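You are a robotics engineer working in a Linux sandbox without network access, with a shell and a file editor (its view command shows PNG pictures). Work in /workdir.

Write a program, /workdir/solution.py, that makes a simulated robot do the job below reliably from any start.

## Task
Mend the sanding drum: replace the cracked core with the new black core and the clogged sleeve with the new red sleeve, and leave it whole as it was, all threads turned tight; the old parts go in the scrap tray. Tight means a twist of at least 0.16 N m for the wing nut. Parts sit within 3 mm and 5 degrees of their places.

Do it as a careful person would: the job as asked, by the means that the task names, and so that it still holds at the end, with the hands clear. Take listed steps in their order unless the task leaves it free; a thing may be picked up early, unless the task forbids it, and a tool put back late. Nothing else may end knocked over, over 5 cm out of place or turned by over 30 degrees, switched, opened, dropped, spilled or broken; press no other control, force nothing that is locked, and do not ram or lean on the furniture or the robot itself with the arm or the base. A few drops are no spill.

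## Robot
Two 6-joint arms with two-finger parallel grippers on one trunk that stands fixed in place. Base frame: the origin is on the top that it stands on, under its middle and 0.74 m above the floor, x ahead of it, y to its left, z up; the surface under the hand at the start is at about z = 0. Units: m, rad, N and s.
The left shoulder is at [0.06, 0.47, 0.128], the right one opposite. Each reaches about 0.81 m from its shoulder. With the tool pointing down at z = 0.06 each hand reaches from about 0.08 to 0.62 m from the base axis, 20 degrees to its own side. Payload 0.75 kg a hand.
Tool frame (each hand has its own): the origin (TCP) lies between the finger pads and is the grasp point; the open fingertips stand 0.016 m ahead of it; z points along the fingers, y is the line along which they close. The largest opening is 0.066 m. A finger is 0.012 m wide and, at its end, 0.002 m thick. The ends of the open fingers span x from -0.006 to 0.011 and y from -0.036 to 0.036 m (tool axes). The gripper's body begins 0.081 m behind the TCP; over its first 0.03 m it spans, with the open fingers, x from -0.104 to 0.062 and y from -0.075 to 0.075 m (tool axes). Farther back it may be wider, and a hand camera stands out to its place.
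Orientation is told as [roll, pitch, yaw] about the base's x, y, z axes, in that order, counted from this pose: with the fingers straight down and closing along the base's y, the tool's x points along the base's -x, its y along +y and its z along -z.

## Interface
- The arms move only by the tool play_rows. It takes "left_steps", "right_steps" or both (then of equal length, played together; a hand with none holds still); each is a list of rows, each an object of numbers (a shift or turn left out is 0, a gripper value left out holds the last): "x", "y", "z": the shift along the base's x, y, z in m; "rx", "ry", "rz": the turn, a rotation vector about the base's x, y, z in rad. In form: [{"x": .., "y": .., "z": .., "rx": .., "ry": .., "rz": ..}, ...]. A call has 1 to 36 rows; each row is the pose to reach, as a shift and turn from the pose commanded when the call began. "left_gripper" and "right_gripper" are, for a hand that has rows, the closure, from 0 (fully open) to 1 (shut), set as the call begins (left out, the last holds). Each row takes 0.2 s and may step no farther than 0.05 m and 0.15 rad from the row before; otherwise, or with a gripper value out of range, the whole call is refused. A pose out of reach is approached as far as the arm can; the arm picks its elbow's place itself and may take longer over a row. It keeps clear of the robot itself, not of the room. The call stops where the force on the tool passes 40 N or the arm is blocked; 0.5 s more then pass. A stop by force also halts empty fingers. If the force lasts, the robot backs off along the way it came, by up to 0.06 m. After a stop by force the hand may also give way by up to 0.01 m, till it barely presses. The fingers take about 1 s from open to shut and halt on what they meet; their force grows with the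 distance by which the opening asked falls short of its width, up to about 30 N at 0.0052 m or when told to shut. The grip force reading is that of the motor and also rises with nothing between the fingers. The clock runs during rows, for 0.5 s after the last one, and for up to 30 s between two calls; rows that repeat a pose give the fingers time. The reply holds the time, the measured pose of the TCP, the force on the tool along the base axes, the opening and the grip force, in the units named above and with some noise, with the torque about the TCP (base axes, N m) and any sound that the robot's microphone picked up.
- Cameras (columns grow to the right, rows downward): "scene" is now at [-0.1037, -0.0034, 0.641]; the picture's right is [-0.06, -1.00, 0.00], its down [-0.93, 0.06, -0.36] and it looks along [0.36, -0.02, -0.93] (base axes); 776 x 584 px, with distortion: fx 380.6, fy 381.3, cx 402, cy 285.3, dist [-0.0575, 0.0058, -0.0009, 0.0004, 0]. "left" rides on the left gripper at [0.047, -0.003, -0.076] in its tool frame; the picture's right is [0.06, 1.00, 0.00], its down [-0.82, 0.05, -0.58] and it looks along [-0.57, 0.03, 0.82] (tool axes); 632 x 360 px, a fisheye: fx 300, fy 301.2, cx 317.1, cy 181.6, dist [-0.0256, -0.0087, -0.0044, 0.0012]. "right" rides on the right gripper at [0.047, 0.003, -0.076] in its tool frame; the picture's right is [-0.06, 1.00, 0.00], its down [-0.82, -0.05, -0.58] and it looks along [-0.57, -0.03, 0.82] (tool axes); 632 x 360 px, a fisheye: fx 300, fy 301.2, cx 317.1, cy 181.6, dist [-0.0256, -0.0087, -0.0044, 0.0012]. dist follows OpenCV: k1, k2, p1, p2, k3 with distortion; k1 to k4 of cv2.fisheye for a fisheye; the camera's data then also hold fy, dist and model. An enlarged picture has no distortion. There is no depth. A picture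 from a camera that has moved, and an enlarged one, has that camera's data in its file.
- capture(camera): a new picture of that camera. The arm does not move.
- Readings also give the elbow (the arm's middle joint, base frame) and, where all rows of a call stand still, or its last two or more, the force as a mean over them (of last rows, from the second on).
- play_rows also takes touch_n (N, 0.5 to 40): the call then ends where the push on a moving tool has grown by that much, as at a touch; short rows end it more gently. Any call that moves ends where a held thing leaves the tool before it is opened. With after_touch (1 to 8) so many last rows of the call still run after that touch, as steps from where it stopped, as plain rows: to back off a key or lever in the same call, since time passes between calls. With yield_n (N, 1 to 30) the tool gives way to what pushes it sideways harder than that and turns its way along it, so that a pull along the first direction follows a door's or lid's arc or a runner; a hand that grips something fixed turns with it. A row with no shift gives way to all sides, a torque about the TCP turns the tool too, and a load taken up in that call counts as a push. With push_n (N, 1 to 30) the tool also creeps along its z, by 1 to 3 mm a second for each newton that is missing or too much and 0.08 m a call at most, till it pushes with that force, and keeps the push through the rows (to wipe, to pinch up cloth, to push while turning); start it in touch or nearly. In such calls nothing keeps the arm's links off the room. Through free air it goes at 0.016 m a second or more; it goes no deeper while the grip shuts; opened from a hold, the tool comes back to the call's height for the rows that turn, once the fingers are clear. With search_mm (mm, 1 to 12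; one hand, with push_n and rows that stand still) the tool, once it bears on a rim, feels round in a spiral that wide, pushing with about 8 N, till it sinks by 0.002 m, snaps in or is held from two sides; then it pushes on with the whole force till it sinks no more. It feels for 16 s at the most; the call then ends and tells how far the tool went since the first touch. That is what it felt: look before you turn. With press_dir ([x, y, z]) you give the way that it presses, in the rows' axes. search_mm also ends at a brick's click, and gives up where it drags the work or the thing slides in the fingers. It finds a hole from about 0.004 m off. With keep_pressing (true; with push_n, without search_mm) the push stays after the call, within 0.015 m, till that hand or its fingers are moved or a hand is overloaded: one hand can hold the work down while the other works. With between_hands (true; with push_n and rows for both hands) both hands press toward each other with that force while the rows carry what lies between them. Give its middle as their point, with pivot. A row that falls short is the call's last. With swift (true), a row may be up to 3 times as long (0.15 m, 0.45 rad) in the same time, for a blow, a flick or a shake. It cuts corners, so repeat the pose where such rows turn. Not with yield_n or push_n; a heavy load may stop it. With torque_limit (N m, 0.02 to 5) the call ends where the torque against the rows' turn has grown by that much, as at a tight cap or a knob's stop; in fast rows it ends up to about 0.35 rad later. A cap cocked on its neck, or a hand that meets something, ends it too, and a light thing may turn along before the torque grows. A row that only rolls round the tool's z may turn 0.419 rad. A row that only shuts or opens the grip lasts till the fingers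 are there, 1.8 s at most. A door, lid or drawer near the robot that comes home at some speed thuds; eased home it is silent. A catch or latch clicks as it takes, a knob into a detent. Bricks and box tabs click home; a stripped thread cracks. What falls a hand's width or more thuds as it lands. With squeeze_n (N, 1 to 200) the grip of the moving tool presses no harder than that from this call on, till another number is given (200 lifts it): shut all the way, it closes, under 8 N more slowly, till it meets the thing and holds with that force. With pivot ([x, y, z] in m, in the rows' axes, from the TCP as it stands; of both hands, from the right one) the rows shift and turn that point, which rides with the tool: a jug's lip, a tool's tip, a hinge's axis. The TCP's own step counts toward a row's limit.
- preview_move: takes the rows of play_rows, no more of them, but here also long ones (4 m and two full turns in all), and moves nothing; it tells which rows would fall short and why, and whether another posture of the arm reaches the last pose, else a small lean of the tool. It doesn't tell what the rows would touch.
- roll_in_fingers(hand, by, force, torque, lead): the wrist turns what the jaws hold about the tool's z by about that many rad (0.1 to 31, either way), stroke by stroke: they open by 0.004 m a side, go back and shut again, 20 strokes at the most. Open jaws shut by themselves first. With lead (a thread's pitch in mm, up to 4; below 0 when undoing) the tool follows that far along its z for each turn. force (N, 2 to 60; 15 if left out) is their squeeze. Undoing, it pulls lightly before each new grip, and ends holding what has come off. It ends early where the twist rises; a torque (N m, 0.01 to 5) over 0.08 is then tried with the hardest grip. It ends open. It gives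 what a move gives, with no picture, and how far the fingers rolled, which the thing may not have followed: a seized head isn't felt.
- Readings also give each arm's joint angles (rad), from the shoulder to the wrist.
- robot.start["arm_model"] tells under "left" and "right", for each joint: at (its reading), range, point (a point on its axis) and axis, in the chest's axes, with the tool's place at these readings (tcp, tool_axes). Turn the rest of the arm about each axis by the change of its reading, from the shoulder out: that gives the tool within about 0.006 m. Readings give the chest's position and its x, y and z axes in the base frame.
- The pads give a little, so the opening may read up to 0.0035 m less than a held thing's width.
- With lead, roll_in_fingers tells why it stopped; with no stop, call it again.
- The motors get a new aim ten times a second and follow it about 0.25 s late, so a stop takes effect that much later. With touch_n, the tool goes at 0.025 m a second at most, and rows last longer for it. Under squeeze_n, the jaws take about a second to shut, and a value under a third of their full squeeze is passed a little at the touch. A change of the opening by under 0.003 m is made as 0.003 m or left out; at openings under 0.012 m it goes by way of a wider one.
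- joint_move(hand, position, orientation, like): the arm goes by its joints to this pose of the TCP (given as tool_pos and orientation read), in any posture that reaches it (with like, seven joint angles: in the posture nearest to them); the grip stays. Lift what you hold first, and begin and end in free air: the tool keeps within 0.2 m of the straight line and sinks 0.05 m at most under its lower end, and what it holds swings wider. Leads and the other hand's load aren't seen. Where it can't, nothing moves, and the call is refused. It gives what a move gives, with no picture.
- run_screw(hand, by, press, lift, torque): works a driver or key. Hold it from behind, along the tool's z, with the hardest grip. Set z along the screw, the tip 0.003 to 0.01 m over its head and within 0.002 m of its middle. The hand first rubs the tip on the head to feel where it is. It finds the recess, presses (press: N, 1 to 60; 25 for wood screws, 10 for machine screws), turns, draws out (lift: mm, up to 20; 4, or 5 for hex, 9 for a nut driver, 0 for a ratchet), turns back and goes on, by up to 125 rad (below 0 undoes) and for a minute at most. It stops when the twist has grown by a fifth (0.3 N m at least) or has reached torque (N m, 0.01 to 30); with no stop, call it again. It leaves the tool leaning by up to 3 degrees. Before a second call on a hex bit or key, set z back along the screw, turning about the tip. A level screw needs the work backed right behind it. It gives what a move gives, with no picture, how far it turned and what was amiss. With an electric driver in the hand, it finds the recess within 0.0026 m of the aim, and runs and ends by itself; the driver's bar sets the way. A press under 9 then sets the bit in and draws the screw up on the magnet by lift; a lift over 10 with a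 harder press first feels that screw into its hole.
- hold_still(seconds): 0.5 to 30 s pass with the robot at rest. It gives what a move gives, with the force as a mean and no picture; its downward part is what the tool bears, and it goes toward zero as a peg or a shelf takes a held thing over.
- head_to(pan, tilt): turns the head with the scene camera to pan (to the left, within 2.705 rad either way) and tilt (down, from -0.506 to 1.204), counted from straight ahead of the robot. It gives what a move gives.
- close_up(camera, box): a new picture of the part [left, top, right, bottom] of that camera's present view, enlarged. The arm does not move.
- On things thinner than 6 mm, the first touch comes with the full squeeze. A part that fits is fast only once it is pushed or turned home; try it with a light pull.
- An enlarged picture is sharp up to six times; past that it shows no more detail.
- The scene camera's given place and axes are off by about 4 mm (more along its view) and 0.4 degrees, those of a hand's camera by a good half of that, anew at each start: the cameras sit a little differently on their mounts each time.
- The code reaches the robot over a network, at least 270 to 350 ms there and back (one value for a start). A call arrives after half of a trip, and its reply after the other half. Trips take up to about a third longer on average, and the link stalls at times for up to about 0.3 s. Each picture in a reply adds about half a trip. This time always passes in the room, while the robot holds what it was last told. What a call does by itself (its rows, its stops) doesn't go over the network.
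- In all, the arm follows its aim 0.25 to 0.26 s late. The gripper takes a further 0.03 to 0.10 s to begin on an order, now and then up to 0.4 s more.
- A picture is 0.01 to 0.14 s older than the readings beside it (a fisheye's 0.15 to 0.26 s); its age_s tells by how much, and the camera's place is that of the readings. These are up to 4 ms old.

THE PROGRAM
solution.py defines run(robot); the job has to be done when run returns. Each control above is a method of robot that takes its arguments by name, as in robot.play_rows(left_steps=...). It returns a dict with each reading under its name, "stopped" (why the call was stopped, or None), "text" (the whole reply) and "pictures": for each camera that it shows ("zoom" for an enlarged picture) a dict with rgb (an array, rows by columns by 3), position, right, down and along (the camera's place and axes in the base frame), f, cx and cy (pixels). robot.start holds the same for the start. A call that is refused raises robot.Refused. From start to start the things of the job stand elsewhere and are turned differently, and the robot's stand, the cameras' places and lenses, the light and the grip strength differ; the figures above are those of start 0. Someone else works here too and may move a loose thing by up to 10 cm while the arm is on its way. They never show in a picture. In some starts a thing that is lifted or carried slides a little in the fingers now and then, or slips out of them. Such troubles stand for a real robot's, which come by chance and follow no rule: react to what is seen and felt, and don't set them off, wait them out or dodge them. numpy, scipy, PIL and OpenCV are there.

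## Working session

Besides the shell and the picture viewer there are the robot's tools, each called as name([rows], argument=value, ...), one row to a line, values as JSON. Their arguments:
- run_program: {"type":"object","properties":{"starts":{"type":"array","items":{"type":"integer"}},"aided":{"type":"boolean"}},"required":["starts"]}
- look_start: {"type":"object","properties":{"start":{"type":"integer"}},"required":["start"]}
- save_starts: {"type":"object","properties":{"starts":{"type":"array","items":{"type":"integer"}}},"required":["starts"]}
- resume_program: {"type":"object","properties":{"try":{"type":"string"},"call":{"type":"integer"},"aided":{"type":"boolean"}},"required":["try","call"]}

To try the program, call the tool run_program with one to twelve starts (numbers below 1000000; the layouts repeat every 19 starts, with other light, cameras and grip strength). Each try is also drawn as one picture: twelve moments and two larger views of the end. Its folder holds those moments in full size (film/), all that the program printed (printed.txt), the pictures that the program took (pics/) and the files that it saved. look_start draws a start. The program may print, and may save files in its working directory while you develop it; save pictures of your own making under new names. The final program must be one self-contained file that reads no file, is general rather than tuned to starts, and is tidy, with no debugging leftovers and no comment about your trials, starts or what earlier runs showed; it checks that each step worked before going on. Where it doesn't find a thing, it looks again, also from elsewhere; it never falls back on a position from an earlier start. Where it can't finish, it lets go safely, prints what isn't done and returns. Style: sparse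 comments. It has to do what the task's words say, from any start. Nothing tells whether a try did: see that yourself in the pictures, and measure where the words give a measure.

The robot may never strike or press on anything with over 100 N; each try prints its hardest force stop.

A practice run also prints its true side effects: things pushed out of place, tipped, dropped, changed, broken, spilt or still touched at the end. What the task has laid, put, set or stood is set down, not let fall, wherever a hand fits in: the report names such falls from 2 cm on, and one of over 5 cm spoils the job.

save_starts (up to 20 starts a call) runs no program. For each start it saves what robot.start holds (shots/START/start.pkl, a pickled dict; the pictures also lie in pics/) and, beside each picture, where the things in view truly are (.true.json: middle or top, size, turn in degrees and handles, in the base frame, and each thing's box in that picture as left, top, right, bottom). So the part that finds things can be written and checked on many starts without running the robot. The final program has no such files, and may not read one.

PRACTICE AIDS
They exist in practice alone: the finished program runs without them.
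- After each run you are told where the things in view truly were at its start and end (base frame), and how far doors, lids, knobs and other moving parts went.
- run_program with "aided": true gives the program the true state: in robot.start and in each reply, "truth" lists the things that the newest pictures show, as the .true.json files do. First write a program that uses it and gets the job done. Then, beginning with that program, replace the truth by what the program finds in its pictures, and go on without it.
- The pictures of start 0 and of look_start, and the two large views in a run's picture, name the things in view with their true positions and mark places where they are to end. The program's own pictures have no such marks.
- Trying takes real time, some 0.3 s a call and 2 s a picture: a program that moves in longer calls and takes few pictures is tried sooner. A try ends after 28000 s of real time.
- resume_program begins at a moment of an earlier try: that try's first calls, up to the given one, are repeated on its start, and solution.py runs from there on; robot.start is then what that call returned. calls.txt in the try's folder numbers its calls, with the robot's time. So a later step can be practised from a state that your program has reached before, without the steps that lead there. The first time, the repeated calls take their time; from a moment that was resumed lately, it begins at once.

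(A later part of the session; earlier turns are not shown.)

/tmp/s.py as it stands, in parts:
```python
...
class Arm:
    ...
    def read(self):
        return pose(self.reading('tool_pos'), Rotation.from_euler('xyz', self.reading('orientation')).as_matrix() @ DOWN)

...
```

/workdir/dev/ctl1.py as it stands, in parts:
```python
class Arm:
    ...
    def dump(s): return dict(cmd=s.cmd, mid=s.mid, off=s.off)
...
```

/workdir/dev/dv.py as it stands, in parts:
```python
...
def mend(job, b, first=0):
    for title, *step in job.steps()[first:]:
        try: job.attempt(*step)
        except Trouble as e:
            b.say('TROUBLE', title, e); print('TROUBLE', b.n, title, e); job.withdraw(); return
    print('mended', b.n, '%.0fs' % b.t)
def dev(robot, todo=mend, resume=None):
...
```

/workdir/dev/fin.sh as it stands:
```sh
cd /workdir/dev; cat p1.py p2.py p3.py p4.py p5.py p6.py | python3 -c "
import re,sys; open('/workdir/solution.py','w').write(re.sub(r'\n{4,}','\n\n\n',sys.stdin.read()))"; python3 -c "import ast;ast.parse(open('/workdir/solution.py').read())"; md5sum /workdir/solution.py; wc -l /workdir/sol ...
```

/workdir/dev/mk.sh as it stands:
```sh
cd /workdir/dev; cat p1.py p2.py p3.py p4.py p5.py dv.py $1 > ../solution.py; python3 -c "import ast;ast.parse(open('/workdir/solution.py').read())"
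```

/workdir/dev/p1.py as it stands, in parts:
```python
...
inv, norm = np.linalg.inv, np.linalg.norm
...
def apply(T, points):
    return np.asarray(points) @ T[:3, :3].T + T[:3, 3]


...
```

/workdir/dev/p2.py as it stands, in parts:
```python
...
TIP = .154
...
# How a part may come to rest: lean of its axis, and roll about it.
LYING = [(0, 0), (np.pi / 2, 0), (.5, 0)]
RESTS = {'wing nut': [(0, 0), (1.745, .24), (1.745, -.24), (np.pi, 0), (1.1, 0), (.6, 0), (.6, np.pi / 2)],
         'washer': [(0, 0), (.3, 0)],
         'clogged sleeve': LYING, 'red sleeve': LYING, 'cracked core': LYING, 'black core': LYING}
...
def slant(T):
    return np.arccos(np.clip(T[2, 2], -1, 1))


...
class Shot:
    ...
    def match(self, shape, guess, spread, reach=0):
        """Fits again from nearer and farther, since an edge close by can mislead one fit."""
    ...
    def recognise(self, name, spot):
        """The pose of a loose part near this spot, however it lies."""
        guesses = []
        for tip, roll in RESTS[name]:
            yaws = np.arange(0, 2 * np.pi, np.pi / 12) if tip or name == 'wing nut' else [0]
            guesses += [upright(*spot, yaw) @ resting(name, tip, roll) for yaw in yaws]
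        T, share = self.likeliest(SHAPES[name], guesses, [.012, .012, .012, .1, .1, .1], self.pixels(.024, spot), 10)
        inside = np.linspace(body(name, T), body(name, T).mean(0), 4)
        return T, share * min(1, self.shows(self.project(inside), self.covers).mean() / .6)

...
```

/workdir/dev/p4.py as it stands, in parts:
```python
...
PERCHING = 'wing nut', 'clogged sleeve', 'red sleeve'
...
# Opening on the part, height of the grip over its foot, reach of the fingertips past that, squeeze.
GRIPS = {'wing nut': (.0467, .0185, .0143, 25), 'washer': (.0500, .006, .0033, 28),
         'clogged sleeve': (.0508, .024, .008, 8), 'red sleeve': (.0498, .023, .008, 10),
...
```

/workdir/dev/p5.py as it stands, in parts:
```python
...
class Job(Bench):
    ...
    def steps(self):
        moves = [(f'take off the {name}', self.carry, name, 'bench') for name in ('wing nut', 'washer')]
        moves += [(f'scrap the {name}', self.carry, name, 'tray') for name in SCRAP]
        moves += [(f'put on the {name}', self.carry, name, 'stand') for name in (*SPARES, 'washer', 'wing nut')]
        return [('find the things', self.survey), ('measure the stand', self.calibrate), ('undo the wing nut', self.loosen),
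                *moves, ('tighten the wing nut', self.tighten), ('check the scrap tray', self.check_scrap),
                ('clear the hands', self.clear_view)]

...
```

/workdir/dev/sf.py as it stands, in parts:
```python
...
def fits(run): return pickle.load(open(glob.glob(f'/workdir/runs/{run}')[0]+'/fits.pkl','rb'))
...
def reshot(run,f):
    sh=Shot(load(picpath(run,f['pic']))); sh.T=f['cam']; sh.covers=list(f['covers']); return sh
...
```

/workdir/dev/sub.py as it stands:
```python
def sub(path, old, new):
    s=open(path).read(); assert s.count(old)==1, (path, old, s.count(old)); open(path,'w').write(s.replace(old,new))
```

```bash
cd /workdir/dev; python3 sf.py 1 700 051_start83:365; sed -n '/^36[0-9]/p' /workdir/runs/051_start83/trace.txt | cut -c1-220; grep -n "HUNG" /workdir/runs/05[01]*/printed.txt /workdir/runs/04[89]*/printed.txt
```

```text
360 678s   release l [246.4  92.5 150.4] r[ -37.8  -14.1 -134.2] F[ 1.5  4.6 13.9] w0.0500 washer [254  92 157] y-168.0 t31
363 683s DROP washer washer [254  92 154] y-169.0 t46
363 683s MISHAP carry Mishap('the washer has left the fingers') ['carry:1357', '<genexpr>:1357', 'transfer:1336', 'hanging:1505']
363 683s STEP carry washer stand
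363 683s STEP search washer
365 687s     recognise spotted q0.47 [244.   99.1 126.8] r[ 13.5   6.7 -90.4] at [245  92 138]
367 689s     match see_stand q0.62 [244.9  93.   -0. ] r[ 0.2  0.2 -0.2] d [-0.2  1.1  0.9]
367 689s     match see_stand q0.44 [245.8  92.9  -1.8] r[-0.7 -0.3 -0.1] d [ 0.7  1.  -0.8]
367 689s   see_stand l [245.3  92.6  -0. ] r[ 0.   0.  -0.2] off [ 4. -4.  5. -8. 22. 28.] nut z144.9 yaw -5 n2 
/workdir/runs/050_start122/printed.txt:1:HUNG washer [302 -61 154] y-165.0 t28
/workdir/runs/050_start126/printed.txt:1:HUNG washer [231 328   6] y43.0 t0
/workdir/runs/050_start89/printed.txt:1:HUNG washer [ 295 -218    6] y-59.0 t0
/workdir/runs/051_start117/printed.txt:2:HUNG washer [291 103   6] y152.0 t0
/workdir/runs/051_start120/printed.txt:3:HUNG washer [ 140 2411 -714] y-84.0 t90
/workdir/runs/051_start122/printed.txt:1:HUNG washer [300 -60 130] y-172.0 t0
/workdir/runs/051_start126/printed.txt:1:HUNG washer [299  42 153] y-93.0 t30
/workdir/runs/051_start133/printed.txt:3:HUNG washer [101  20   6] y-77.0 t0
/workdir/runs/051_start81/printed.txt:2:HUNG washer [250  41 130] y-78.0 t0
/workdir/runs/051_start83/printed.txt:2:HUNG washer [254  92 154] y-169.0 t46
```

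View /tmp/a.png

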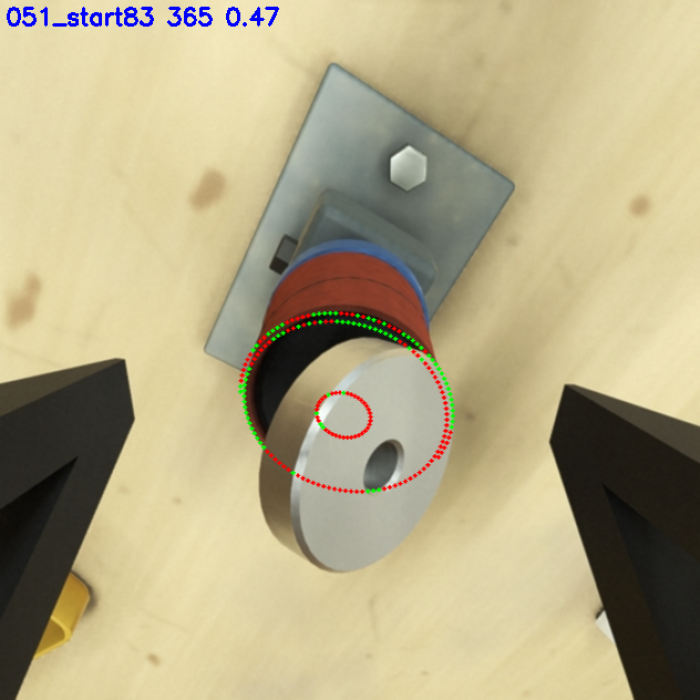

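```bash
cd /workdir/dev; cat > t43.py <<'E'
from sf import *
import re
from multiprocessing import Pool
SETS = [[(0, 0), (.3, 0)], [(0, 0), (.3, 0), (.75, 0)], [(0, 0), (.3, 0), (.8, 0)]]
def one(run):
    out = []
    try: F = fits(run)
    except Exception: return out
    for f in F:
        if f['who'].endswith('recognise') and len(f['shape']) == 4 and f['truth']:
            t = [o for o in f['truth'] if o['name'] == 'clamp washer' and 'centre' in o]
            try: sh = reshot(run, f)
            except Exception: continue
            near = t and norm(np.array(t[0]['centre']) - f['guess']) < .04
            if not near and f['guess'][2] < .1 and f['q'] < .4: continue
            row = []
            for rests in SETS:
                RESTS['washer'] = rests
                T, q = sh.recognise('washer', f['guess'])
                row.append((q, norm(apply(T, [0, 0, .006]) - t[0]['centre']) * 1000 if t else 999, np.degrees(slant(T))))
            out.append((run, f['pic'], bool(near), f['guess'][2], t[0]['tilt'] if t else -1, row))
    return out
if __name__ == '__main__':
    runs = [p.split('/')[-1] for p in sorted(glob.glob('/workdir/runs/0[345]*')) if int(p.split('/')[-1][:3]) >= 33]
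    with Pool(2) as P: R = sum(P.map(one, runs, 1), [])
    pickle.dump(R, open('t43.pkl', 'wb'))
    for near in True, False:
        S = [r for r in R if r[2] == near]
        print('near' if near else 'absent', len(S), [sum(r[5][k][0] > .6 for r in S) for k in range(len(SETS))])
    for r in R:
        qs = [x[0] for x in r[5]]
        if r[4] > 12 and r[2] or max(qs) - min(qs) > .12 and max(qs) > .6:
            print(r[0], r[1], r[2], 'z%.0f' % (r[3] * 1000), 'tilt', r[4], ' | '.join('q%.2f d%.0f s%.0f' % x for x in r[5]))
E
time python3 t43.py
```

```text
near 40 [np.int64(39), np.int64(39), np.int64(40)]
absent 71 [np.int64(28), np.int64(34), np.int64(32)]
033_start75 277 True z0 tilt 180 q0.99 d7 s0 | q0.99 d7 s0 | q0.99 d7 s0
042_start104 296 True z0 tilt 180 q0.99 d5 s1 | q0.99 d5 s1 | q0.99 d5 s1
046_start117 125 True z0 tilt 180 q0.99 d6 s1 | q0.99 d6 s1 | q0.99 d6 s1
048_start117 382 True z0 tilt 180 q0.99 d7 s0 | q0.99 d7 s0 | q0.99 d7 s0
048_start121 283 True z0 tilt 180 q0.99 d2 s0 | q0.99 d2 s0 | q0.99 d2 s0
048_start122 126 True z0 tilt 180 q0.96 d5 s1 | q0.96 d5 s1 | q0.96 d5 s1
049_start129 103 True z139 tilt 36 q1.00 d3 s36 | q1.00 d3 s36 | q1.00 d3 s36
050_start122 121 True z139 tilt 28 q0.69 d6 s22 | q0.69 d6 s22 | q0.69 d6 s22
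051_start120 401 False z0 tilt 90 q0.75 d12867 s14 | q0.48 d12865 s42 | q0.58 d12870 s47
051_start120 437 False z0 tilt 90 q0.53 d12808 s17 | q0.66 d12802 s44 | q0.61 d12801 s45
051_start120 460 False z0 tilt 90 q0.55 d12778 s22 | q0.68 d12777 s16 | q0.68 d12768 s48
051_start120 461 False z0 tilt 90 q0.45 d12728 s17 | q0.70 d12752 s47 | q0.00 d12749 s47
051_start120 464 False z-0 tilt 90 q0.55 d12672 s23 | q0.91 d12680 s36 | q0.55 d12672 s23
051_start120 465 False z0 tilt 90 q0.49 d12667 s27 | q0.93 d12674 s35 | q0.49 d12667 s27
051_start120 473 False z0 tilt 90 q0.53 d13000 s17 | q0.74 d13003 s43 | q0.70 d13005 s43
051_start126 122 True z139 tilt 30 q1.00 d3 s29 | q0.99 d3 s29 | q1.00 d3 s29
051_start83 365 True z138 tilt 46 q0.47 d24 s14 | q0.47 d14 s40 | q0.98 d7 s46
051_start83 396 False z0 tilt 46 q0.68 d284 s18 | q0.62 d282 s43 | q0.56 d281 s46
051_start83 420 False z0 tilt 46 q0.82 d156 s17 | q0.33 d133 s43 | q0.45 d137 s47
051_start83 434 False z0 tilt 46 q0.50 d163 s21 | q0.66 d153 s16 | q0.66 d153 s16
051_start83 464 False z-0 tilt 46 q0.58 d280 s25 | q0.77 d275 s31 | q0.69 d280 s40
051_start83 475 False z0 tilt 46 q0.55 d280 s17 | q0.74 d260 s43 | q0.61 d255 s45
real	1m42.794s
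user	3m11.685s
sys	0m1.422s
```

```bash
cd /workdir/dev; python3 sf.py 3 400 051_start120:464,465,437 051_start83:464,420,434
```

```text
(no output)
```

View /tmp/a.png

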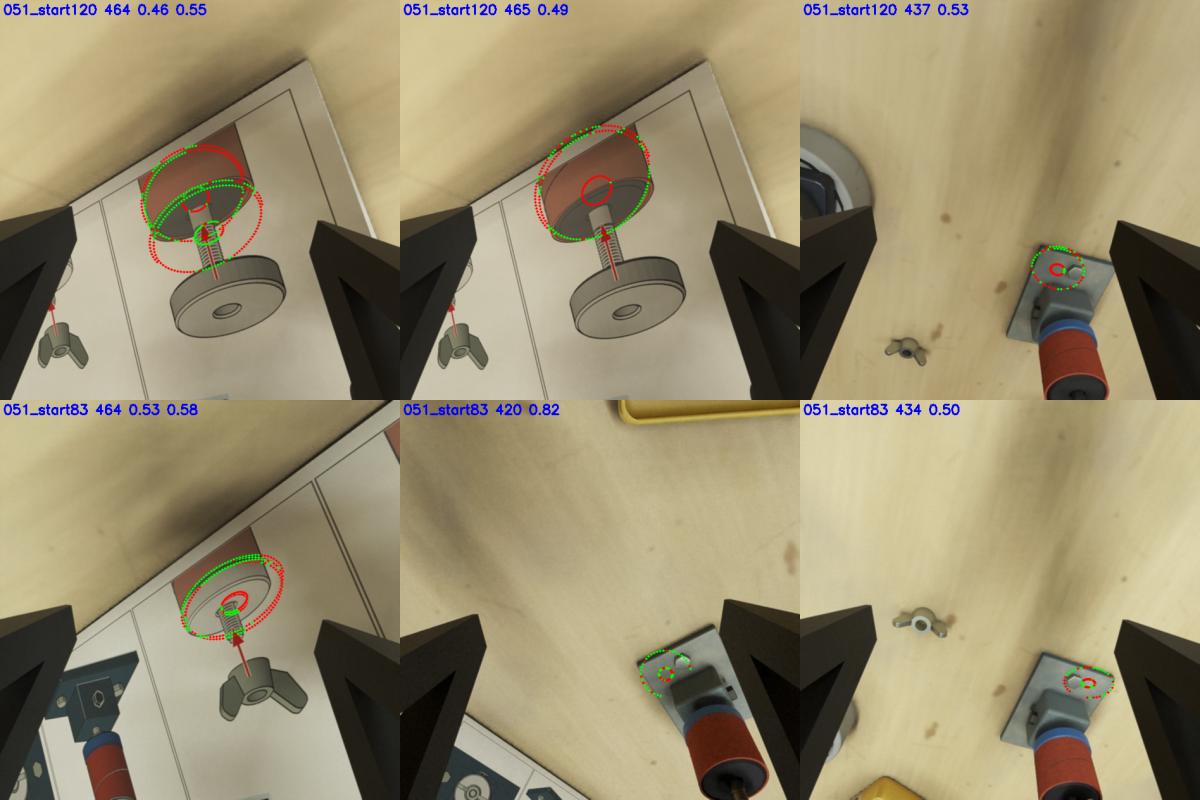

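```bash
cd /workdir/dev; python3 - <<'E'
from sub import sub
sub('p2.py', "LYING = [(0, 0), (np.pi / 2, 0), (.5, 0)]\n", "LYING, HANGING = [(0, 0), (np.pi / 2, 0), (.5, 0)], [(.8, 0)]\n")
sub('p2.py', "        for tip, roll in RESTS[name]:\n", "        for tip, roll in RESTS[name] + (HANGING if spot[2] > .1 else []):\n")
sub('p4.py', "(.0500, .006, .0033, 28)", "(.0500, .006, .0026, 28)")
E
cat > t44.py <<'E'
from sf import *
import re, tv
from multiprocessing import Pool
AL={'washer':'clamp washer'}
def one(run):
    out=[]
    try: F=fits(run); lines=open(f'/workdir/runs/{run}/trace.txt').read().split('\n')
    except Exception: return out
    seen=set()
    for i,l in enumerate(lines):
        m=re.match(r'(\d+) \S+ STEP search (.*)',l)
        if not m: continue
        name=m[2]; n0=int(m[1])
        f=[f for f in F if f['pic']>n0 and f['pic']<n0+8 and (f['who']=='see_stand:match' or f['who']=='spotted:recognise' and f['guess'][2]>.05)]
        if not f or not f[0]['truth']: continue
        f=f[0]
        if f['who']=='see_stand:match':
            if name in PERCHING: continue
            spot=apply(f['guess'],[0,0,TIP-.015])
        else: spot=f['guess']
        if spot[2]<.1: continue
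        try: sh=reshot(run,f)
        except Exception: continue
        t=[o for o in f['truth'] if o['name']==AL.get(name,name) and 'centre' in o]
        row=[]
        for h in [], [(.8,0)]:
            HANGING[:]=h
            T,q=sh.recognise(name,spot)
            row.append((q,*((T[:3,3]-[*spot[:2],0])*1000),np.degrees(slant(T))))
        tr=((np.array(t[0]['centre'])-[*spot[:2],0])*1000).round() if t else None
        out.append((run,f['pic'],name,row,tr,t[0]['tilt'] if t else ''))
    return out
if __name__=='__main__':
    runs=[p.split('/')[-1] for p in sorted(glob.glob('/workdir/runs/0[2345]*')) if int(p.split('/')[-1][:3])>=26]
    with Pool(2) as P: R=sum(P.map(one,runs,1),[])
    print(len(R))
    for r in R:
        a,b=r[3]
        if max(a[0],b[0])>.58 and (abs(a[0]-b[0])>.05 or abs(a[4]-b[4])>4): print(*r[:3],' | '.join('q%.2f [%.0f %.0f %.0f] s%.0f'%x for x in r[3]),'true',*r[4:])
E
time python3 t44.py
```

```text
122
033_start73 289 red sleeve q0.69 [1 -3 115] s29 | q0.96 [1 -2 114] s31 true [  1. -14. 137.] 30
051_start83 365 washer q0.47 [-1 7 127] s14 | q0.98 [-0 2 149] s46 true [  9.   0. 154.] 46
real	1m53.250s
user	3m33.612s
sys	0m3.422s
```

```bash
cd /workdir/dev; cat e21.py; ls /workdir/runs/051_start83/cp*; python3 t7.py 0 7 2>&1 | tail -8; grep -n "^ *36[0-5]\b" /workdir/runs/051_start83/calls.txt | cut -c1-150
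```

```text
def todo(job, b):
    job.stack = ['cracked core', 'clogged sleeve']
    for hand in job.hands: hand.command = hand.read(); hand.anchor()
    job.hands[0].resting = False
    mend(job, b, 4)
def run(robot):
    dev(robot, todo, '048_start129/cp99')
/workdir/runs/051_start83/cp104.pkl
/workdir/runs/051_start83/cp130.pkl
/workdir/runs/051_start83/cp164.pkl
/workdir/runs/051_start83/cp193.pkl
/workdir/runs/051_start83/cp2.pkl
/workdir/runs/051_start83/cp277.pkl
/workdir/runs/051_start83/cp28.pkl
/workdir/runs/051_start83/cp310.pkl
/workdir/runs/051_start83/cp340.pkl
/workdir/runs/051_start83/cp363.pkl
/workdir/runs/051_start83/cp6.pkl
/workdir/runs/051_start83/cp75.pkl
0 [20 -1]  | r t0.00 2.2 -2.0 [ 9 -9] | r t0.00 -0.0 0.2 [ 25 -13] | r t0.00 -0.0 0.2 | r t0.00 -0.0 -0.0 | l t0.00 0.0 -0.5 | l t0.00 0.0 -0.5 | r t0.00 0.2 0.0 | r t0.00 -2.0 0.0 6s
7 [26  9]  | l t0.00 1.4 0.0 [11 15] | l t0.00 0.0 0.0 [11 27] | r t0.35 -0.0 -0.3 | r t0.35 -0.0 -0.3 | l t0.00 0.0 0.0 | l t0.00 0.0 -0.0 | l t0.00 0.0 0.0 | l t0.00 0.0 0.0 10s
360:360 677.7 s play_rows
361:361 679.9 s play_rows
362:362 681.5 s play_rows
363:363 682.9 s play_rows
364:364 686.7 s play_rows
365:365 687.0 s close_up
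```

```bash
cd /workdir/dev; cat > e23.py <<'E'
def todo(job, b):
    mend(job, b, 9)
def run(robot):
    dev(robot, todo, '051_start83/cp363')
E
sh mk.sh e23.py; python3 - <<'E'
exec(open('/workdir/dev/tv.py').read())
j=Job.__new__(Job); print([s[0] for s in j.steps()][9])
E
```

```text
put on the washer
```

resume_program(try="051_start83", call=363, aided=true)

```text
start 83: the program ran to its end; ended at 1051 s after 158 calls; force stops 0; side effects: none; picture: runs/052_start83/film.png
truly, at the start (base frame, m): guide wheel middle [0.25, 0.09, 0.068], turned -90.0 degrees; black core middle [0.321, 0.333, 0.025], turned -32.0 degrees; red sleeve middle [0.227, 0.25, 0.025], turned -161.0 degrees; clamp washer middle [0.25, 0.09, 0.13], turned -90.0 degrees; wing nut middle [0.25, 0.09, 0.149], turned -90.0 degrees; clogged sleeve middle [0.25, 0.09, 0.099], turned -90.0 degrees; scrap tray top [0.114, -0.188, 0.004], turned -118.0 degrees; leaflet middle [0.533, 0.208, 0.133], turned -80.0 degrees
truly, at the end (base frame, m): guide wheel middle [0.25, 0.09, 0.068], turned -89.0 degrees; black core middle [0.25, 0.089, 0.099], turned -67.0 degrees; red sleeve middle [0.25, 0.089, 0.099], turned -171.0 degrees; clamp washer middle [0.25, 0.09, 0.13], turned 59.0 degrees; wing nut middle [0.25, 0.09, 0.149], turned 29.0 degrees; cracked core middle [0.096, -0.22, 0.029], turned -96.0 degrees; clogged sleeve middle [0.134, -0.153, 0.029], turned -84.0 degrees; scrap tray top [0.114, -0.186, 0.004], turned -118.0 degrees; oil can middle [0.58, 0.62, 0.093], turned -60.0 degrees; leaflet middle [0.533, 0.208, 0.133], turned -80.0 degrees
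mended 521 1047s
```

```bash
cd /workdir/dev; sh fin.sh; cp ../solution.py old/final_053.py; python3 -m pyflakes ../solution.py 2>&1 | head; awk 'length>124' ../solution.py | wc -l; grep -n "open(\|pickle\|truth\|print(" ../solution.py; diff old/final_047.py ../solution.py
```

```text
9e038af2b4918af162d10c829b729987  /workdir/solution.py
1411 /workdir/solution.py
python3.13: No module named pyflakes
2
1384:                print(f'Trying again: {mishap}.')
1409:            print(f'Stopped, as {trouble}. Not done: ' + '; '.join(title for title, *_ in steps[i:]) + '.')
1411:    print('The sanding drum is mended.')
142c142
< LYING = [(0, 0), (np.pi / 2, 0), (.5, 0)]
---
> LYING, HANGING = [(0, 0), (np.pi / 2, 0), (.5, 0)], [(.8, 0)]
358c358
<         for tip, roll in RESTS[name]:
---
>         for tip, roll in RESTS[name] + (HANGING if spot[2] > .1 else []):
528a529
> OLD_STACK = ['cracked core', 'clogged sleeve', 'washer', 'wing nut']
534c535
< GRIPS = {'wing nut': (.0467, .0185, .0143, 25), 'washer': (.0500, .006, .0033, 28),
---
> GRIPS = {'wing nut': (.0467, .0185, .0143, 25), 'washer': (.0500, .006, .0026, 28),
753c754
<         self.stack = ['cracked core', 'clogged sleeve', 'washer', 'wing nut']
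---
>         self.stack = list(OLD_STACK)
936c937
<         """The move that is wanted, then those that may open the way for it."""
---
>         """The move that is wanted, then those that may open the way for it; scrap can change hands on the spindle."""
940,942c941,946
<         crowding = near(self.places['tray'], .03) if target == 'tray' else []
<         return [(name, target), *[(other, 'tray' if other in SCRAP else 'bench') for other in crowding], (name, 'bench'),
<                 *[(other, 'bench') for other in near(self.places.get(name, self.places['stand']), .09)]]
---
>         moves = [(name, target)]
>         if target == 'tray':
>             moves += [(other, 'tray' if other in SCRAP else 'bench') for other in near(self.places['tray'], .03)]
>             if self.stack == OLD_STACK[:OLD_STACK.index(name)]:
>                 moves.append((name, 'stand'))
>         return moves + [(other, 'bench') for other in [name] + near(self.places.get(name, self.places['stand']), .09)]
1041c1045
<         """Whether a part that slipped has come down on the spindle or on top of the stack."""
---
>         """Whether a part that slipped has come down on the spindle, on its tip or on top of the stack."""
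1043,1051c1047,1057
<         if name in PERCHING:
<             self.clear_view(but=hand)
<             hand.travel(self.stand_view(hand, *view))
<             if self.spotted(name, hand.look(), apply(hand.stand, [0, 0, top_of(self.stack) - .005])):
<                 miss = inv(hand.stand) @ self.places[name]
<                 if norm(miss[:2, 3]) < .004 and miss[2, 3] < SEATS[name] + .025:
<                     del self.places[name]
<                 elif self.confirmed(name):
<                     return True
---
>         self.clear_view(but=hand)
>         hand.travel(self.stand_view(hand, *view))
>         height = top_of(self.stack) - .005 if name in PERCHING else TIP - .015
>         if self.spotted(name, hand.look(), apply(hand.stand, [0, 0, height])):
>             at = (inv(hand.stand) @ self.places[name])[:3, 3]
>             on_top = norm(at[:2]) > .004 or at[2] > SEATS[name] + .025
>             on_tip = norm(at - [0, 0, TIP - .005]) < .01
>             if not (on_top if name in PERCHING else on_tip):
>                 del self.places[name]
>             elif self.confirmed(name):
>                 return True
1058a1065
>         self.find_tray()
1286c1293
<         if hand.load != 'red sleeve':
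---
>         if 'sleeve' not in hand.load:
1297c1304
<         entry = SEATS['washer'] if name == 'red sleeve' else TIP
---
>         entry = SEATS['washer'] if 'sleeve' in name else TIP
```

run_program(starts=[141,142,143,144,145,146,147,148,149,150,151,152])

```text
start 141: the program ran to its end; ended at 770 s after 381 calls; force stops 0; side effects: none; picture: runs/053_start141/film.png
truly, at the start (base frame, m): guide wheel middle [0.3, -0.06, 0.068], turned -90.0 degrees; black core middle [0.135, 0.053, 0.025], turned -164.0 degrees; red sleeve middle [0.277, 0.085, 0.025], turned 94.0 degrees; clamp washer middle [0.3, -0.06, 0.13], turned -90.0 degrees; wing nut middle [0.3, -0.06, 0.149], turned -90.0 degrees; clogged sleeve middle [0.3, -0.06, 0.099], turned -90.0 degrees; scrap tray top [0.356, -0.344, 0.004], turned -118.0 degrees; scrap tray middle [0.356, -0.344, 0.018], turned -118.0 degrees; leaflet middle [0.542, 0.044, 0.133], turned -89.0 degrees; oil can middle [0.63, 0.47, 0.093], turned -60.0 degrees
truly, at the end (base frame, m): guide wheel middle [0.3, -0.06, 0.068], turned -90.0 degrees; black core middle [0.3, -0.06, 0.099], turned 104.0 degrees; red sleeve middle [0.3, -0.061, 0.099], turned 88.0 degrees; clamp washer middle [0.3, -0.06, 0.13], turned -90.0 degrees; wing nut middle [0.3, -0.06, 0.149], turned -27.0 degrees; cracked core middle [0.342, -0.376, 0.029], turned -87.0 degrees; clogged sleeve middle [0.373, -0.312, 0.029], turned -94.0 degrees; scrap tray top [0.356, -0.344, 0.004], turned -118.0 degrees; scrap tray middle [0.356, -0.344, 0.018], turned -118.0 degrees; oil can middle [0.63, 0.47, 0.093], turned -60.0 degrees
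The sanding drum is mended.

start 142: the program ran to its end; ended at 1028 s after 509 calls; force stops 0; side effects: none; picture: runs/053_start142/film.png
truly, at the start (base frame, m): guide wheel middle [0.25, 0.04, 0.068], turned -90.0 degrees; black core middle [0.131, -0.012, 0.025], turned 65.0 degrees; red sleeve middle [0.299, 0.209, 0.025], turned -87.0 degrees; clamp washer middle [0.25, 0.04, 0.13], turned -90.0 degrees; wing nut middle [0.25, 0.04, 0.149], turned -90.0 degrees; clogged sleeve middle [0.25, 0.04, 0.099], turned -90.0 degrees; scrap tray top [0.224, -0.226, 0.004], turned -85.0 degrees; leaflet middle [0.5, 0.057, 0.133], turned -84.0 degrees; scrap tray middle [0.224, -0.226, 0.018], turned -85.0 degrees
truly, at the end (base frame, m): guide wheel middle [0.25, 0.039, 0.068], turned -90.0 degrees; black core middle [0.25, 0.039, 0.099], turned -146.0 degrees; red sleeve middle [0.25, 0.039, 0.099], turned 161.0 degrees; clamp washer middle [0.25, 0.039, 0.13], turned -89.0 degrees; wing nut middle [0.25, 0.04, 0.149], turned 29.0 degrees; cracked core middle [0.227, -0.263, 0.029], turned -66.0 degrees; clogged sleeve middle [0.221, -0.185, 0.029], turned -72.0 degrees; scrap tray top [0.225, -0.224, 0.004], turned -85.0 degrees; scrap tray middle [0.225, -0.224, 0.018], turned -85.0 degrees; oil can middle [0.58, 0.57, 0.093], turned -60.0 degrees
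Trying again: the black core does not go on.
Trying again: the black core does not go on.
Trying again: the red sleeve is not where it was.
The sanding drum is mended.

start 143: the program ran to its end; ended at 897 s after 465 calls; force stops 0; side effects: none; picture: runs/053_start143/film.png
truly, at the start (base frame, m): guide wheel middle [0.3, 0.04, 0.068], turned -90.0 degrees; black core middle [0.247, 0.283, 0.025], turned 170.0 degrees; red sleeve middle [0.294, 0.157, 0.025], turned -171.0 degrees; clamp washer middle [0.3, 0.04, 0.13], turned -90.0 degrees; wing nut middle [0.3, 0.04, 0.149], turned -90.0 degrees; clogged sleeve middle [0.3, 0.04, 0.099], turned -90.0 degrees; scrap tray top [0.174, -0.149, 0.004], turned -79.0 degrees; leaflet middle [0.482, -0.077, 0.133], turned -89.0 degrees
truly, at the end (base frame, m): guide wheel middle [0.3, 0.04, 0.068], turned -91.0 degrees; black core middle [0.3, 0.04, 0.099], turned 52.0 degrees; red sleeve middle [0.3, 0.04, 0.099], turned 79.0 degrees; clamp washer middle [0.3, 0.04, 0.13], turned 3.0 degrees; wing nut middle [0.3, 0.04, 0.149], turned 172.0 degrees; cracked core middle [0.181, -0.187, 0.029], turned -56.0 degrees; clogged sleeve middle [0.167, -0.113, 0.029], turned -38.0 degrees; scrap tray top [0.175, -0.148, 0.004], turned -79.0 degrees; oil can middle [0.63, 0.57, 0.093], turned -60.0 degrees
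Trying again: the fingers missed the washer.
Trying again: the wing nut does not go on.
The sanding drum is mended.

start 144: the program ran to its end; ended at 737 s after 381 calls; force stops 0; side effects: none; picture: runs/053_start144/film.png
truly, at the start (base frame, m): guide wheel middle [0.25, -0.06, 0.068], turned -90.0 degrees; black core middle [0.252, 0.289, 0.025], turned -172.0 degrees; red sleeve middle [0.208, 0.192, 0.025], turned -150.0 degrees; clamp washer middle [0.25, -0.06, 0.13], turned -90.0 degrees; wing nut middle [0.25, -0.06, 0.149], turned -90.0 degrees; clogged sleeve middle [0.25, -0.06, 0.099], turned -90.0 degrees; scrap tray top [0.187, -0.238, 0.004], turned -79.0 degrees; leaflet middle [0.446, -0.009, 0.133], turned -100.0 degrees; scrap tray middle [0.187, -0.238, 0.018], turned -79.0 degrees
truly, at the end (base frame, m): guide wheel middle [0.25, -0.06, 0.068], turned -89.0 degrees; black core middle [0.25, -0.06, 0.099], turned 174.0 degrees; red sleeve middle [0.25, -0.061, 0.099], turned -160.0 degrees; clamp washer middle [0.25, -0.06, 0.13], turned -91.0 degrees; wing nut middle [0.25, -0.06, 0.149], turned 161.0 degrees; cracked core middle [0.192, -0.273, 0.029], turned -56.0 degrees; clogged sleeve middle [0.182, -0.204, 0.029], turned -63.0 degrees; scrap tray top [0.187, -0.238, 0.004], turned -79.0 degrees; scrap tray middle [0.187, -0.238, 0.018], turned -79.0 degrees; oil can middle [0.58, 0.47, 0.093], turned -60.0 degrees
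The sanding drum is mended.

start 145: the program ran to its end; ended at 784 s after 381 calls; force stops 0; side effects: none; picture: runs/053_start145/film.png
truly, at the start (base frame, m): guide wheel middle [0.3, 0.04, 0.068], turned -90.0 degrees; black core middle [0.194, 0.11, 0.025], turned 25.0 degrees; red sleeve middle [0.363, 0.177, 0.025], turned 21.0 degrees; clamp washer middle [0.3, 0.04, 0.13], turned -90.0 degrees; wing nut middle [0.3, 0.04, 0.149], turned -90.0 degrees; clogged sleeve middle [0.3, 0.04, 0.099], turned -90.0 degrees; scrap tray top [0.257, -0.167, 0.004], turned -86.0 degrees; scrap tray middle [0.257, -0.167, 0.018], turned -86.0 degrees; leaflet middle [0.548, 0.064, 0.133], turned -85.0 degrees
truly, at the end (base frame, m): guide wheel middle [0.3, 0.039, 0.068], turned -90.0 degrees; black core middle [0.3, 0.04, 0.099], turned 33.0 degrees; red sleeve middle [0.3, 0.04, 0.099], turned 3.0 degrees; clamp washer middle [0.3, 0.04, 0.13], turned -91.0 degrees; wing nut middle [0.3, 0.04, 0.149], turned 35.0 degrees; cracked core middle [0.26, -0.205, 0.029], turned -59.0 degrees; clogged sleeve middle [0.257, -0.126, 0.029], turned -65.0 degrees; scrap tray top [0.258, -0.165, 0.004], turned -87.0 degrees; scrap tray middle [0.258, -0.165, 0.018], turned -87.0 degrees; oil can middle [0.63, 0.57, 0.093], turned -60.0 degrees
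The sanding drum is mended.

start 146: the program ran to its end; ended at 804 s after 399 calls; force stops 0; side effects: none; picture: runs/053_start146/film.png
truly, at the start (base frame, m): guide wheel middle [0.3, -0.01, 0.068], turned -90.0 degrees; black core middle [0.327, 0.171, 0.025], turned 15.0 degrees; red sleeve middle [0.162, 0.253, 0.025], turned 60.0 degrees; clamp washer middle [0.3, -0.01, 0.13], turned -90.0 degrees; wing nut middle [0.3, -0.01, 0.149], turned -90.0 degrees; clogged sleeve middle [0.3, -0.01, 0.099], turned -90.0 degrees; scrap tray top [0.169, -0.286, 0.004], turned -51.0 degrees; scrap tray middle [0.169, -0.286, 0.018], turned -51.0 degrees; leaflet middle [0.597, -0.002, 0.133], turned -85.0 degrees
truly, at the end (base frame, m): guide wheel middle [0.301, -0.01, 0.068], turned -90.0 degrees; black core middle [0.3, -0.01, 0.099], turned 7.0 degrees; red sleeve middle [0.3, -0.01, 0.099], turned 61.0 degrees; clamp washer middle [0.3, -0.01, 0.13], turned -176.0 degrees; wing nut middle [0.3, -0.01, 0.149], turned -110.0 degrees; cracked core middle [0.195, -0.317, 0.029], turned 153.0 degrees; clogged sleeve middle [0.146, -0.259, 0.029], turned -37.0 degrees; scrap tray top [0.169, -0.286, 0.004], turned -51.0 degrees; scrap tray middle [0.169, -0.286, 0.018], turned -51.0 degrees; oil can middle [0.63, 0.52, 0.093], turned -60.0 degrees
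Trying again: the black core has shifted in the fingers.
The sanding drum is mended.

start 147: the program ran to its end; ended at 800 s after 393 calls; force stops 0; side effects: none; picture: runs/053_start147/film.png
truly, at the start (base frame, m): guide wheel middle [0.3, 0.09, 0.068], turned -90.0 degrees; black core middle [0.15, 0.099, 0.025], turned -115.0 degrees; red sleeve middle [0.398, 0.205, 0.025], turned 17.0 degrees; clamp washer middle [0.3, 0.09, 0.13], turned -90.0 degrees; wing nut middle [0.3, 0.09, 0.149], turned -90.0 degrees; clogged sleeve middle [0.3, 0.09, 0.099], turned -90.0 degrees; scrap tray top [0.352, -0.141, 0.004], turned -103.0 degrees; leaflet middle [0.585, 0.155, 0.133], turned -94.0 degrees
truly, at the end (base frame, m): guide wheel middle [0.3, 0.09, 0.068], turned -90.0 degrees; black core middle [0.3, 0.09, 0.099], turned -44.0 degrees; red sleeve middle [0.299, 0.09, 0.099], turned -3.0 degrees; clamp washer middle [0.3, 0.09, 0.13], turned -90.0 degrees; wing nut middle [0.3, 0.09, 0.149], turned 36.0 degrees; cracked core middle [0.343, -0.179, 0.029], turned -97.0 degrees; clogged sleeve middle [0.361, -0.109, 0.029], turned -79.0 degrees; scrap tray top [0.353, -0.141, 0.004], turned -103.0 degrees
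Trying again: the black core has moved.
Trying again: the black core has moved.
The sanding drum is mended.

start 148: the program ran to its end; ended at 768 s after 369 calls; force stops 0; side effects: none; picture: runs/053_start148/film.png
truly, at the start (base frame, m): guide wheel middle [0.2, 0.09, 0.068], turned -90.0 degrees; black core middle [0.085, 0.151, 0.025], turned -11.0 degrees; red sleeve middle [0.102, 0.263, 0.025], turned 56.0 degrees; clamp washer middle [0.2, 0.09, 0.13], turned -90.0 degrees; wing nut middle [0.2, 0.09, 0.149], turned -90.0 degrees; cracked core middle [0.2, 0.09, 0.099], turned -90.0 degrees; clogged sleeve middle [0.2, 0.09, 0.099], turned -90.0 degrees; scrap tray top [0.141, -0.205, 0.004], turned -115.0 degrees; oil can middle [0.53, 0.62, 0.093], turned -60.0 degrees; leaflet middle [0.461, 0.185, 0.133], turned -74.0 degrees; scrap tray middle [0.141, -0.205, 0.018], turned -115.0 degrees
truly, at the end (base frame, m): guide wheel middle [0.2, 0.09, 0.068], turned -90.0 degrees; black core middle [0.2, 0.09, 0.099], turned -83.0 degrees; red sleeve middle [0.2, 0.09, 0.099], turned 65.0 degrees; clamp washer middle [0.2, 0.09, 0.13], turned -88.0 degrees; wing nut middle [0.2, 0.09, 0.149], turned 26.0 degrees; cracked core middle [0.126, -0.238, 0.029], turned -107.0 degrees; clogged sleeve middle [0.159, -0.17, 0.029], turned -95.0 degrees; scrap tray top [0.142, -0.203, 0.004], turned -115.0 degrees; oil can middle [0.53, 0.62, 0.093], turned -60.0 degrees; leaflet middle [0.461, 0.185, 0.133], turned -74.0 degrees; scrap tray middle [0.142, -0.203, 0.018], turned -115.0 degrees
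The sanding drum is mended.

start 149: the program ran to its end; ended at 784 s after 378 calls; force stops 0; side effects: none; picture: runs/053_start149/film.png
truly, at the start (base frame, m): guide wheel middle [0.3, 0.09, 0.068], turned -90.0 degrees; black core middle [0.332, 0.208, 0.025], turned -118.0 degrees; red sleeve middle [0.04, 0.267, 0.025], turned 79.0 degrees; clamp washer middle [0.3, 0.09, 0.13], turned -90.0 degrees; wing nut middle [0.3, 0.09, 0.149], turned -90.0 degrees; clogged sleeve middle [0.3, 0.09, 0.099], turned -90.0 degrees; scrap tray top [0.338, -0.187, 0.004], turned -65.0 degrees; leaflet middle [0.566, 0.225, 0.133], turned -102.0 degrees; scrap tray middle [0.338, -0.187, 0.018], turned -65.0 degrees
truly, at the end (base frame, m): guide wheel middle [0.3, 0.089, 0.068], turned -90.0 degrees; black core middle [0.3, 0.09, 0.099], turned -134.0 degrees; red sleeve middle [0.3, 0.091, 0.099], turned 115.0 degrees; clamp washer middle [0.3, 0.09, 0.13], turned -91.0 degrees; wing nut middle [0.3, 0.09, 0.149], turned 36.0 degrees; cracked core middle [0.351, -0.223, 0.029], turned -45.0 degrees; clogged sleeve middle [0.324, -0.156, 0.029], turned -94.0 degrees; scrap tray top [0.339, -0.187, 0.004], turned -65.0 degrees; scrap tray middle [0.339, -0.187, 0.018], turned -65.0 degrees; leaflet middle [0.566, 0.225, 0.133], turned -102.0 degrees
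The sanding drum is mended.

start 150: the program ran to its end; ended at 829 s after 415 calls; force stops 0; side effects: none; picture: runs/053_start150/film.png
truly, at the start (base frame, m): guide wheel middle [0.3, 0.09, 0.068], turned -90.0 degrees; black core middle [0.304, 0.226, 0.025], turned 105.0 degrees; red sleeve middle [0.094, 0.195, 0.025], turned -30.0 degrees; clamp washer middle [0.3, 0.09, 0.13], turned -90.0 degrees; wing nut middle [0.3, 0.09, 0.149], turned -90.0 degrees; cracked core middle [0.3, 0.09, 0.099], turned -90.0 degrees; clogged sleeve middle [0.3, 0.09, 0.099], turned -90.0 degrees; scrap tray top [0.219, -0.255, 0.004], turned -96.0 degrees; scrap tray middle [0.219, -0.255, 0.018], turned -96.0 degrees; leaflet middle [0.575, 0.08, 0.133], turned -82.0 degrees
truly, at the end (base frame, m): guide wheel middle [0.3, 0.089, 0.068], turned -90.0 degrees; black core middle [0.301, 0.09, 0.099], turned 92.0 degrees; red sleeve middle [0.301, 0.09, 0.099], turned -4.0 degrees; clamp washer middle [0.3, 0.091, 0.13], turned -91.0 degrees; wing nut middle [0.3, 0.09, 0.149], turned 33.0 degrees; cracked core middle [0.218, -0.291, 0.029], turned -76.0 degrees; clogged sleeve middle [0.224, -0.218, 0.029], turned -69.0 degrees; scrap tray top [0.22, -0.253, 0.004], turned -96.0 degrees; scrap tray middle [0.22, -0.253, 0.018], turned -96.0 degrees
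Trying again: the cracked core has left the fingers.
The sanding drum is mended.

start 151: the program ran to its end; ended at 759 s after 381 calls; force stops 0; side effects: none; picture: runs/053_start151/film.png
truly, at the start (base frame, m): guide wheel middle [0.3, 0.09, 0.068], turned -90.0 degrees; black core middle [0.219, 0.196, 0.025], turned 176.0 degrees; red sleeve middle [0.308, 0.283, 0.025], turned 82.0 degrees; clamp washer middle [0.3, 0.09, 0.13], turned -90.0 degrees; wing nut middle [0.3, 0.09, 0.149], turned -90.0 degrees; clogged sleeve middle [0.3, 0.09, 0.099], turned -90.0 degrees; scrap tray top [0.272, -0.207, 0.004], turned -79.0 degrees; scrap tray middle [0.272, -0.207, 0.018], turned -79.0 degrees; leaflet middle [0.553, -0.02, 0.133], turned -81.0 degrees
truly, at the end (base frame, m): guide wheel middle [0.3, 0.089, 0.068], turned -89.0 degrees; black core middle [0.3, 0.09, 0.099], turned -153.0 degrees; red sleeve middle [0.3, 0.091, 0.099], turned 62.0 degrees; clamp washer middle [0.3, 0.09, 0.13], turned -91.0 degrees; wing nut middle [0.3, 0.09, 0.149], turned 35.0 degrees; cracked core middle [0.279, -0.242, 0.029], turned -54.0 degrees; clogged sleeve middle [0.269, -0.172, 0.029], turned -102.0 degrees; scrap tray top [0.273, -0.206, 0.004], turned -80.0 degrees; scrap tray middle [0.273, -0.206, 0.018], turned -80.0 degrees
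The sanding drum is mended.

start 152: the program ran to its end; ended at 756 s after 368 calls; force stops 0; side effects: none; picture: runs/053_start152/film.png
truly, at the start (base frame, m): guide wheel middle [0.2, -0.01, 0.068], turned -90.0 degrees; black core middle [0.18, 0.303, 0.025], turned 166.0 degrees; red sleeve middle [0.007, 0.253, 0.025], turned -158.0 degrees; clamp washer middle [0.2, -0.01, 0.13], turned -90.0 degrees; wing nut middle [0.2, -0.01, 0.149], turned -90.0 degrees; cracked core middle [0.2, -0.01, 0.099], turned -90.0 degrees; clogged sleeve middle [0.2, -0.01, 0.099], turned -90.0 degrees; scrap tray top [0.161, -0.278, 0.004], turned -99.0 degrees; scrap tray middle [0.161, -0.278, 0.018], turned -99.0 degrees; oil can middle [0.53, 0.52, 0.093], turned -60.0 degrees; leaflet middle [0.416, -0.065, 0.133], turned -84.0 degrees
truly, at the end (base frame, m): guide wheel middle [0.2, -0.01, 0.068], turned -90.0 degrees; black core middle [0.2, -0.01, 0.099], turned 87.0 degrees; red sleeve middle [0.2, -0.011, 0.099], turned 173.0 degrees; clamp washer middle [0.2, -0.01, 0.13], turned 53.0 degrees; wing nut middle [0.2, -0.01, 0.149], turned -4.0 degrees; cracked core middle [0.158, -0.313, 0.029], turned -76.0 degrees; clogged sleeve middle [0.168, -0.242, 0.029], turned -83.0 degrees; scrap tray top [0.161, -0.278, 0.004], turned -99.0 degrees; oil can middle [0.53, 0.52, 0.093], turned -60.0 degrees; scrap tray middle [0.161, -0.278, 0.018], turned -99.0 degrees
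The sanding drum is mended.
```

```bash
cd /workdir/runs/053_start143; ls; cat printed.txt; ls pics | tr '\n' ' ' | cut -c1-2500; echo; head -5 calls.txt; cat /workdir/dev/mont.py
```

```text
calls.txt
film
film.png
pics
printed.txt
solution.py
Trying again: the fingers missed the washer.
Trying again: the wing nut does not go on.
The sanding drum is mended.
000_left.json 000_left.png 000_right.json 000_right.png 000_scene.json 000_scene.png 007_scene.json 007_scene.png 008_zoom.json 008_zoom.png 011_zoom.json 011_zoom.png 013_zoom.json 013_zoom.png 016_zoom.json 016_zoom.png 018_zoom.json 018_zoom.png 019_zoom.json 019_zoom.png 024_zoom.json 024_zoom.png 026_zoom.json 026_zoom.png 030_zoom.json 030_zoom.png 034_zoom.json 034_zoom.png 039_zoom.json 039_zoom.png 101_zoom.json 101_zoom.png 105_zoom.json 105_zoom.png 119_zoom.json 119_zoom.png 130_zoom.json 130_zoom.png 136_zoom.json 136_zoom.png 148_zoom.json 148_zoom.png 159_zoom.json 159_zoom.png 168_zoom.json 168_zoom.png 180_zoom.json 180_zoom.png 191_zoom.json 191_zoom.png 200_zoom.json 200_zoom.png 212_zoom.json 212_zoom.png 222_zoom.json 222_zoom.png 229_zoom.json 229_zoom.png 231_zoom.json 231_zoom.png 243_zoom.json 243_zoom.png 249_zoom.json 249_zoom.png 256_zoom.json 256_zoom.png 274_zoom.json 274_zoom.png 281_zoom.json 281_zoom.png 283_zoom.json 283_zoom.png 295_zoom.json 295_zoom.png 308_zoom.json 308_zoom.png 313_zoom.json 313_zoom.png 315_zoom.json 315_zoom.png 328_zoom.json 328_zoom.png 330_zoom.json 330_zoom.png 333_scene.json 333_scene.png 335_scene.json 335_scene.png 336_zoom.json 336_zoom.png 338_zoom.json 338_zoom.png 342_zoom.json 342_zoom.png 344_zoom.json 344_zoom.png 356_zoom.json 356_zoom.png 368_zoom.json 368_zoom.png 372_zoom.json 372_zoom.png 374_zoom.json 374_zoom.png 386_zoom.json 386_zoom.png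 394_zoom.json 394_zoom.png 401_zoom.json 401_zoom.png 413_zoom.json 413_zoom.png 424_zoom.json 424_zoom.png 429_zoom.json 429_zoom.png 431_zoom.json 431_zoom.png 442_zoom.json 442_zoom.png 452_zoom.json 452_zoom.png 454_zoom.json 454_zoom.png 508_zoom.json 508_zoom.png 512_scene.json 512_scene.png 513_scene.json 513_scene.png 514_zoom.json 514_zoom.png 515_scene.json 515_scene.png 516_zoom.json 516_zoom.png 

1 0.9 s joint_move
2 2.0 s joint_move
3 5.2 s play_rows
4 6.4 s play_rows
5 7.8 s head_to
import cv2, numpy as np, sys, glob
def mont(files, cols=2, out='/tmp/a.png', w=None, label=True):
    g=[]
    for f in files:
        i=cv2.imread(f) if isinstance(f,str) else f.copy()
        if w: i=cv2.resize(i,(w,int(i.shape[0]*w/i.shape[1])),interpolation=cv2.INTER_AREA)
        if label and isinstance(f,str): cv2.putText(i,f.split('/')[-1],(5,18),0,0.55,(0,255,0),2)
        g.append(i)
    W=max(i.shape[1] for i in g)
    rows=[]
    for k in range(0,len(g),cols):
        r=g[k:k+cols]; H=max(i.shape[0] for i in r)
        row=np.zeros((H,W*cols,3),np.uint8)
        for j,i in enumerate(r): row[:i.shape[0],j*W:j*W+i.shape[1]]=i
        rows.append(row)
    cv2.imwrite(out,np.vstack(rows))
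if __name__=='__main__':
    cols=int(sys.argv[1]); w=int(sys.argv[2])
    mont(sys.argv[3:],cols,w=w or None)
```

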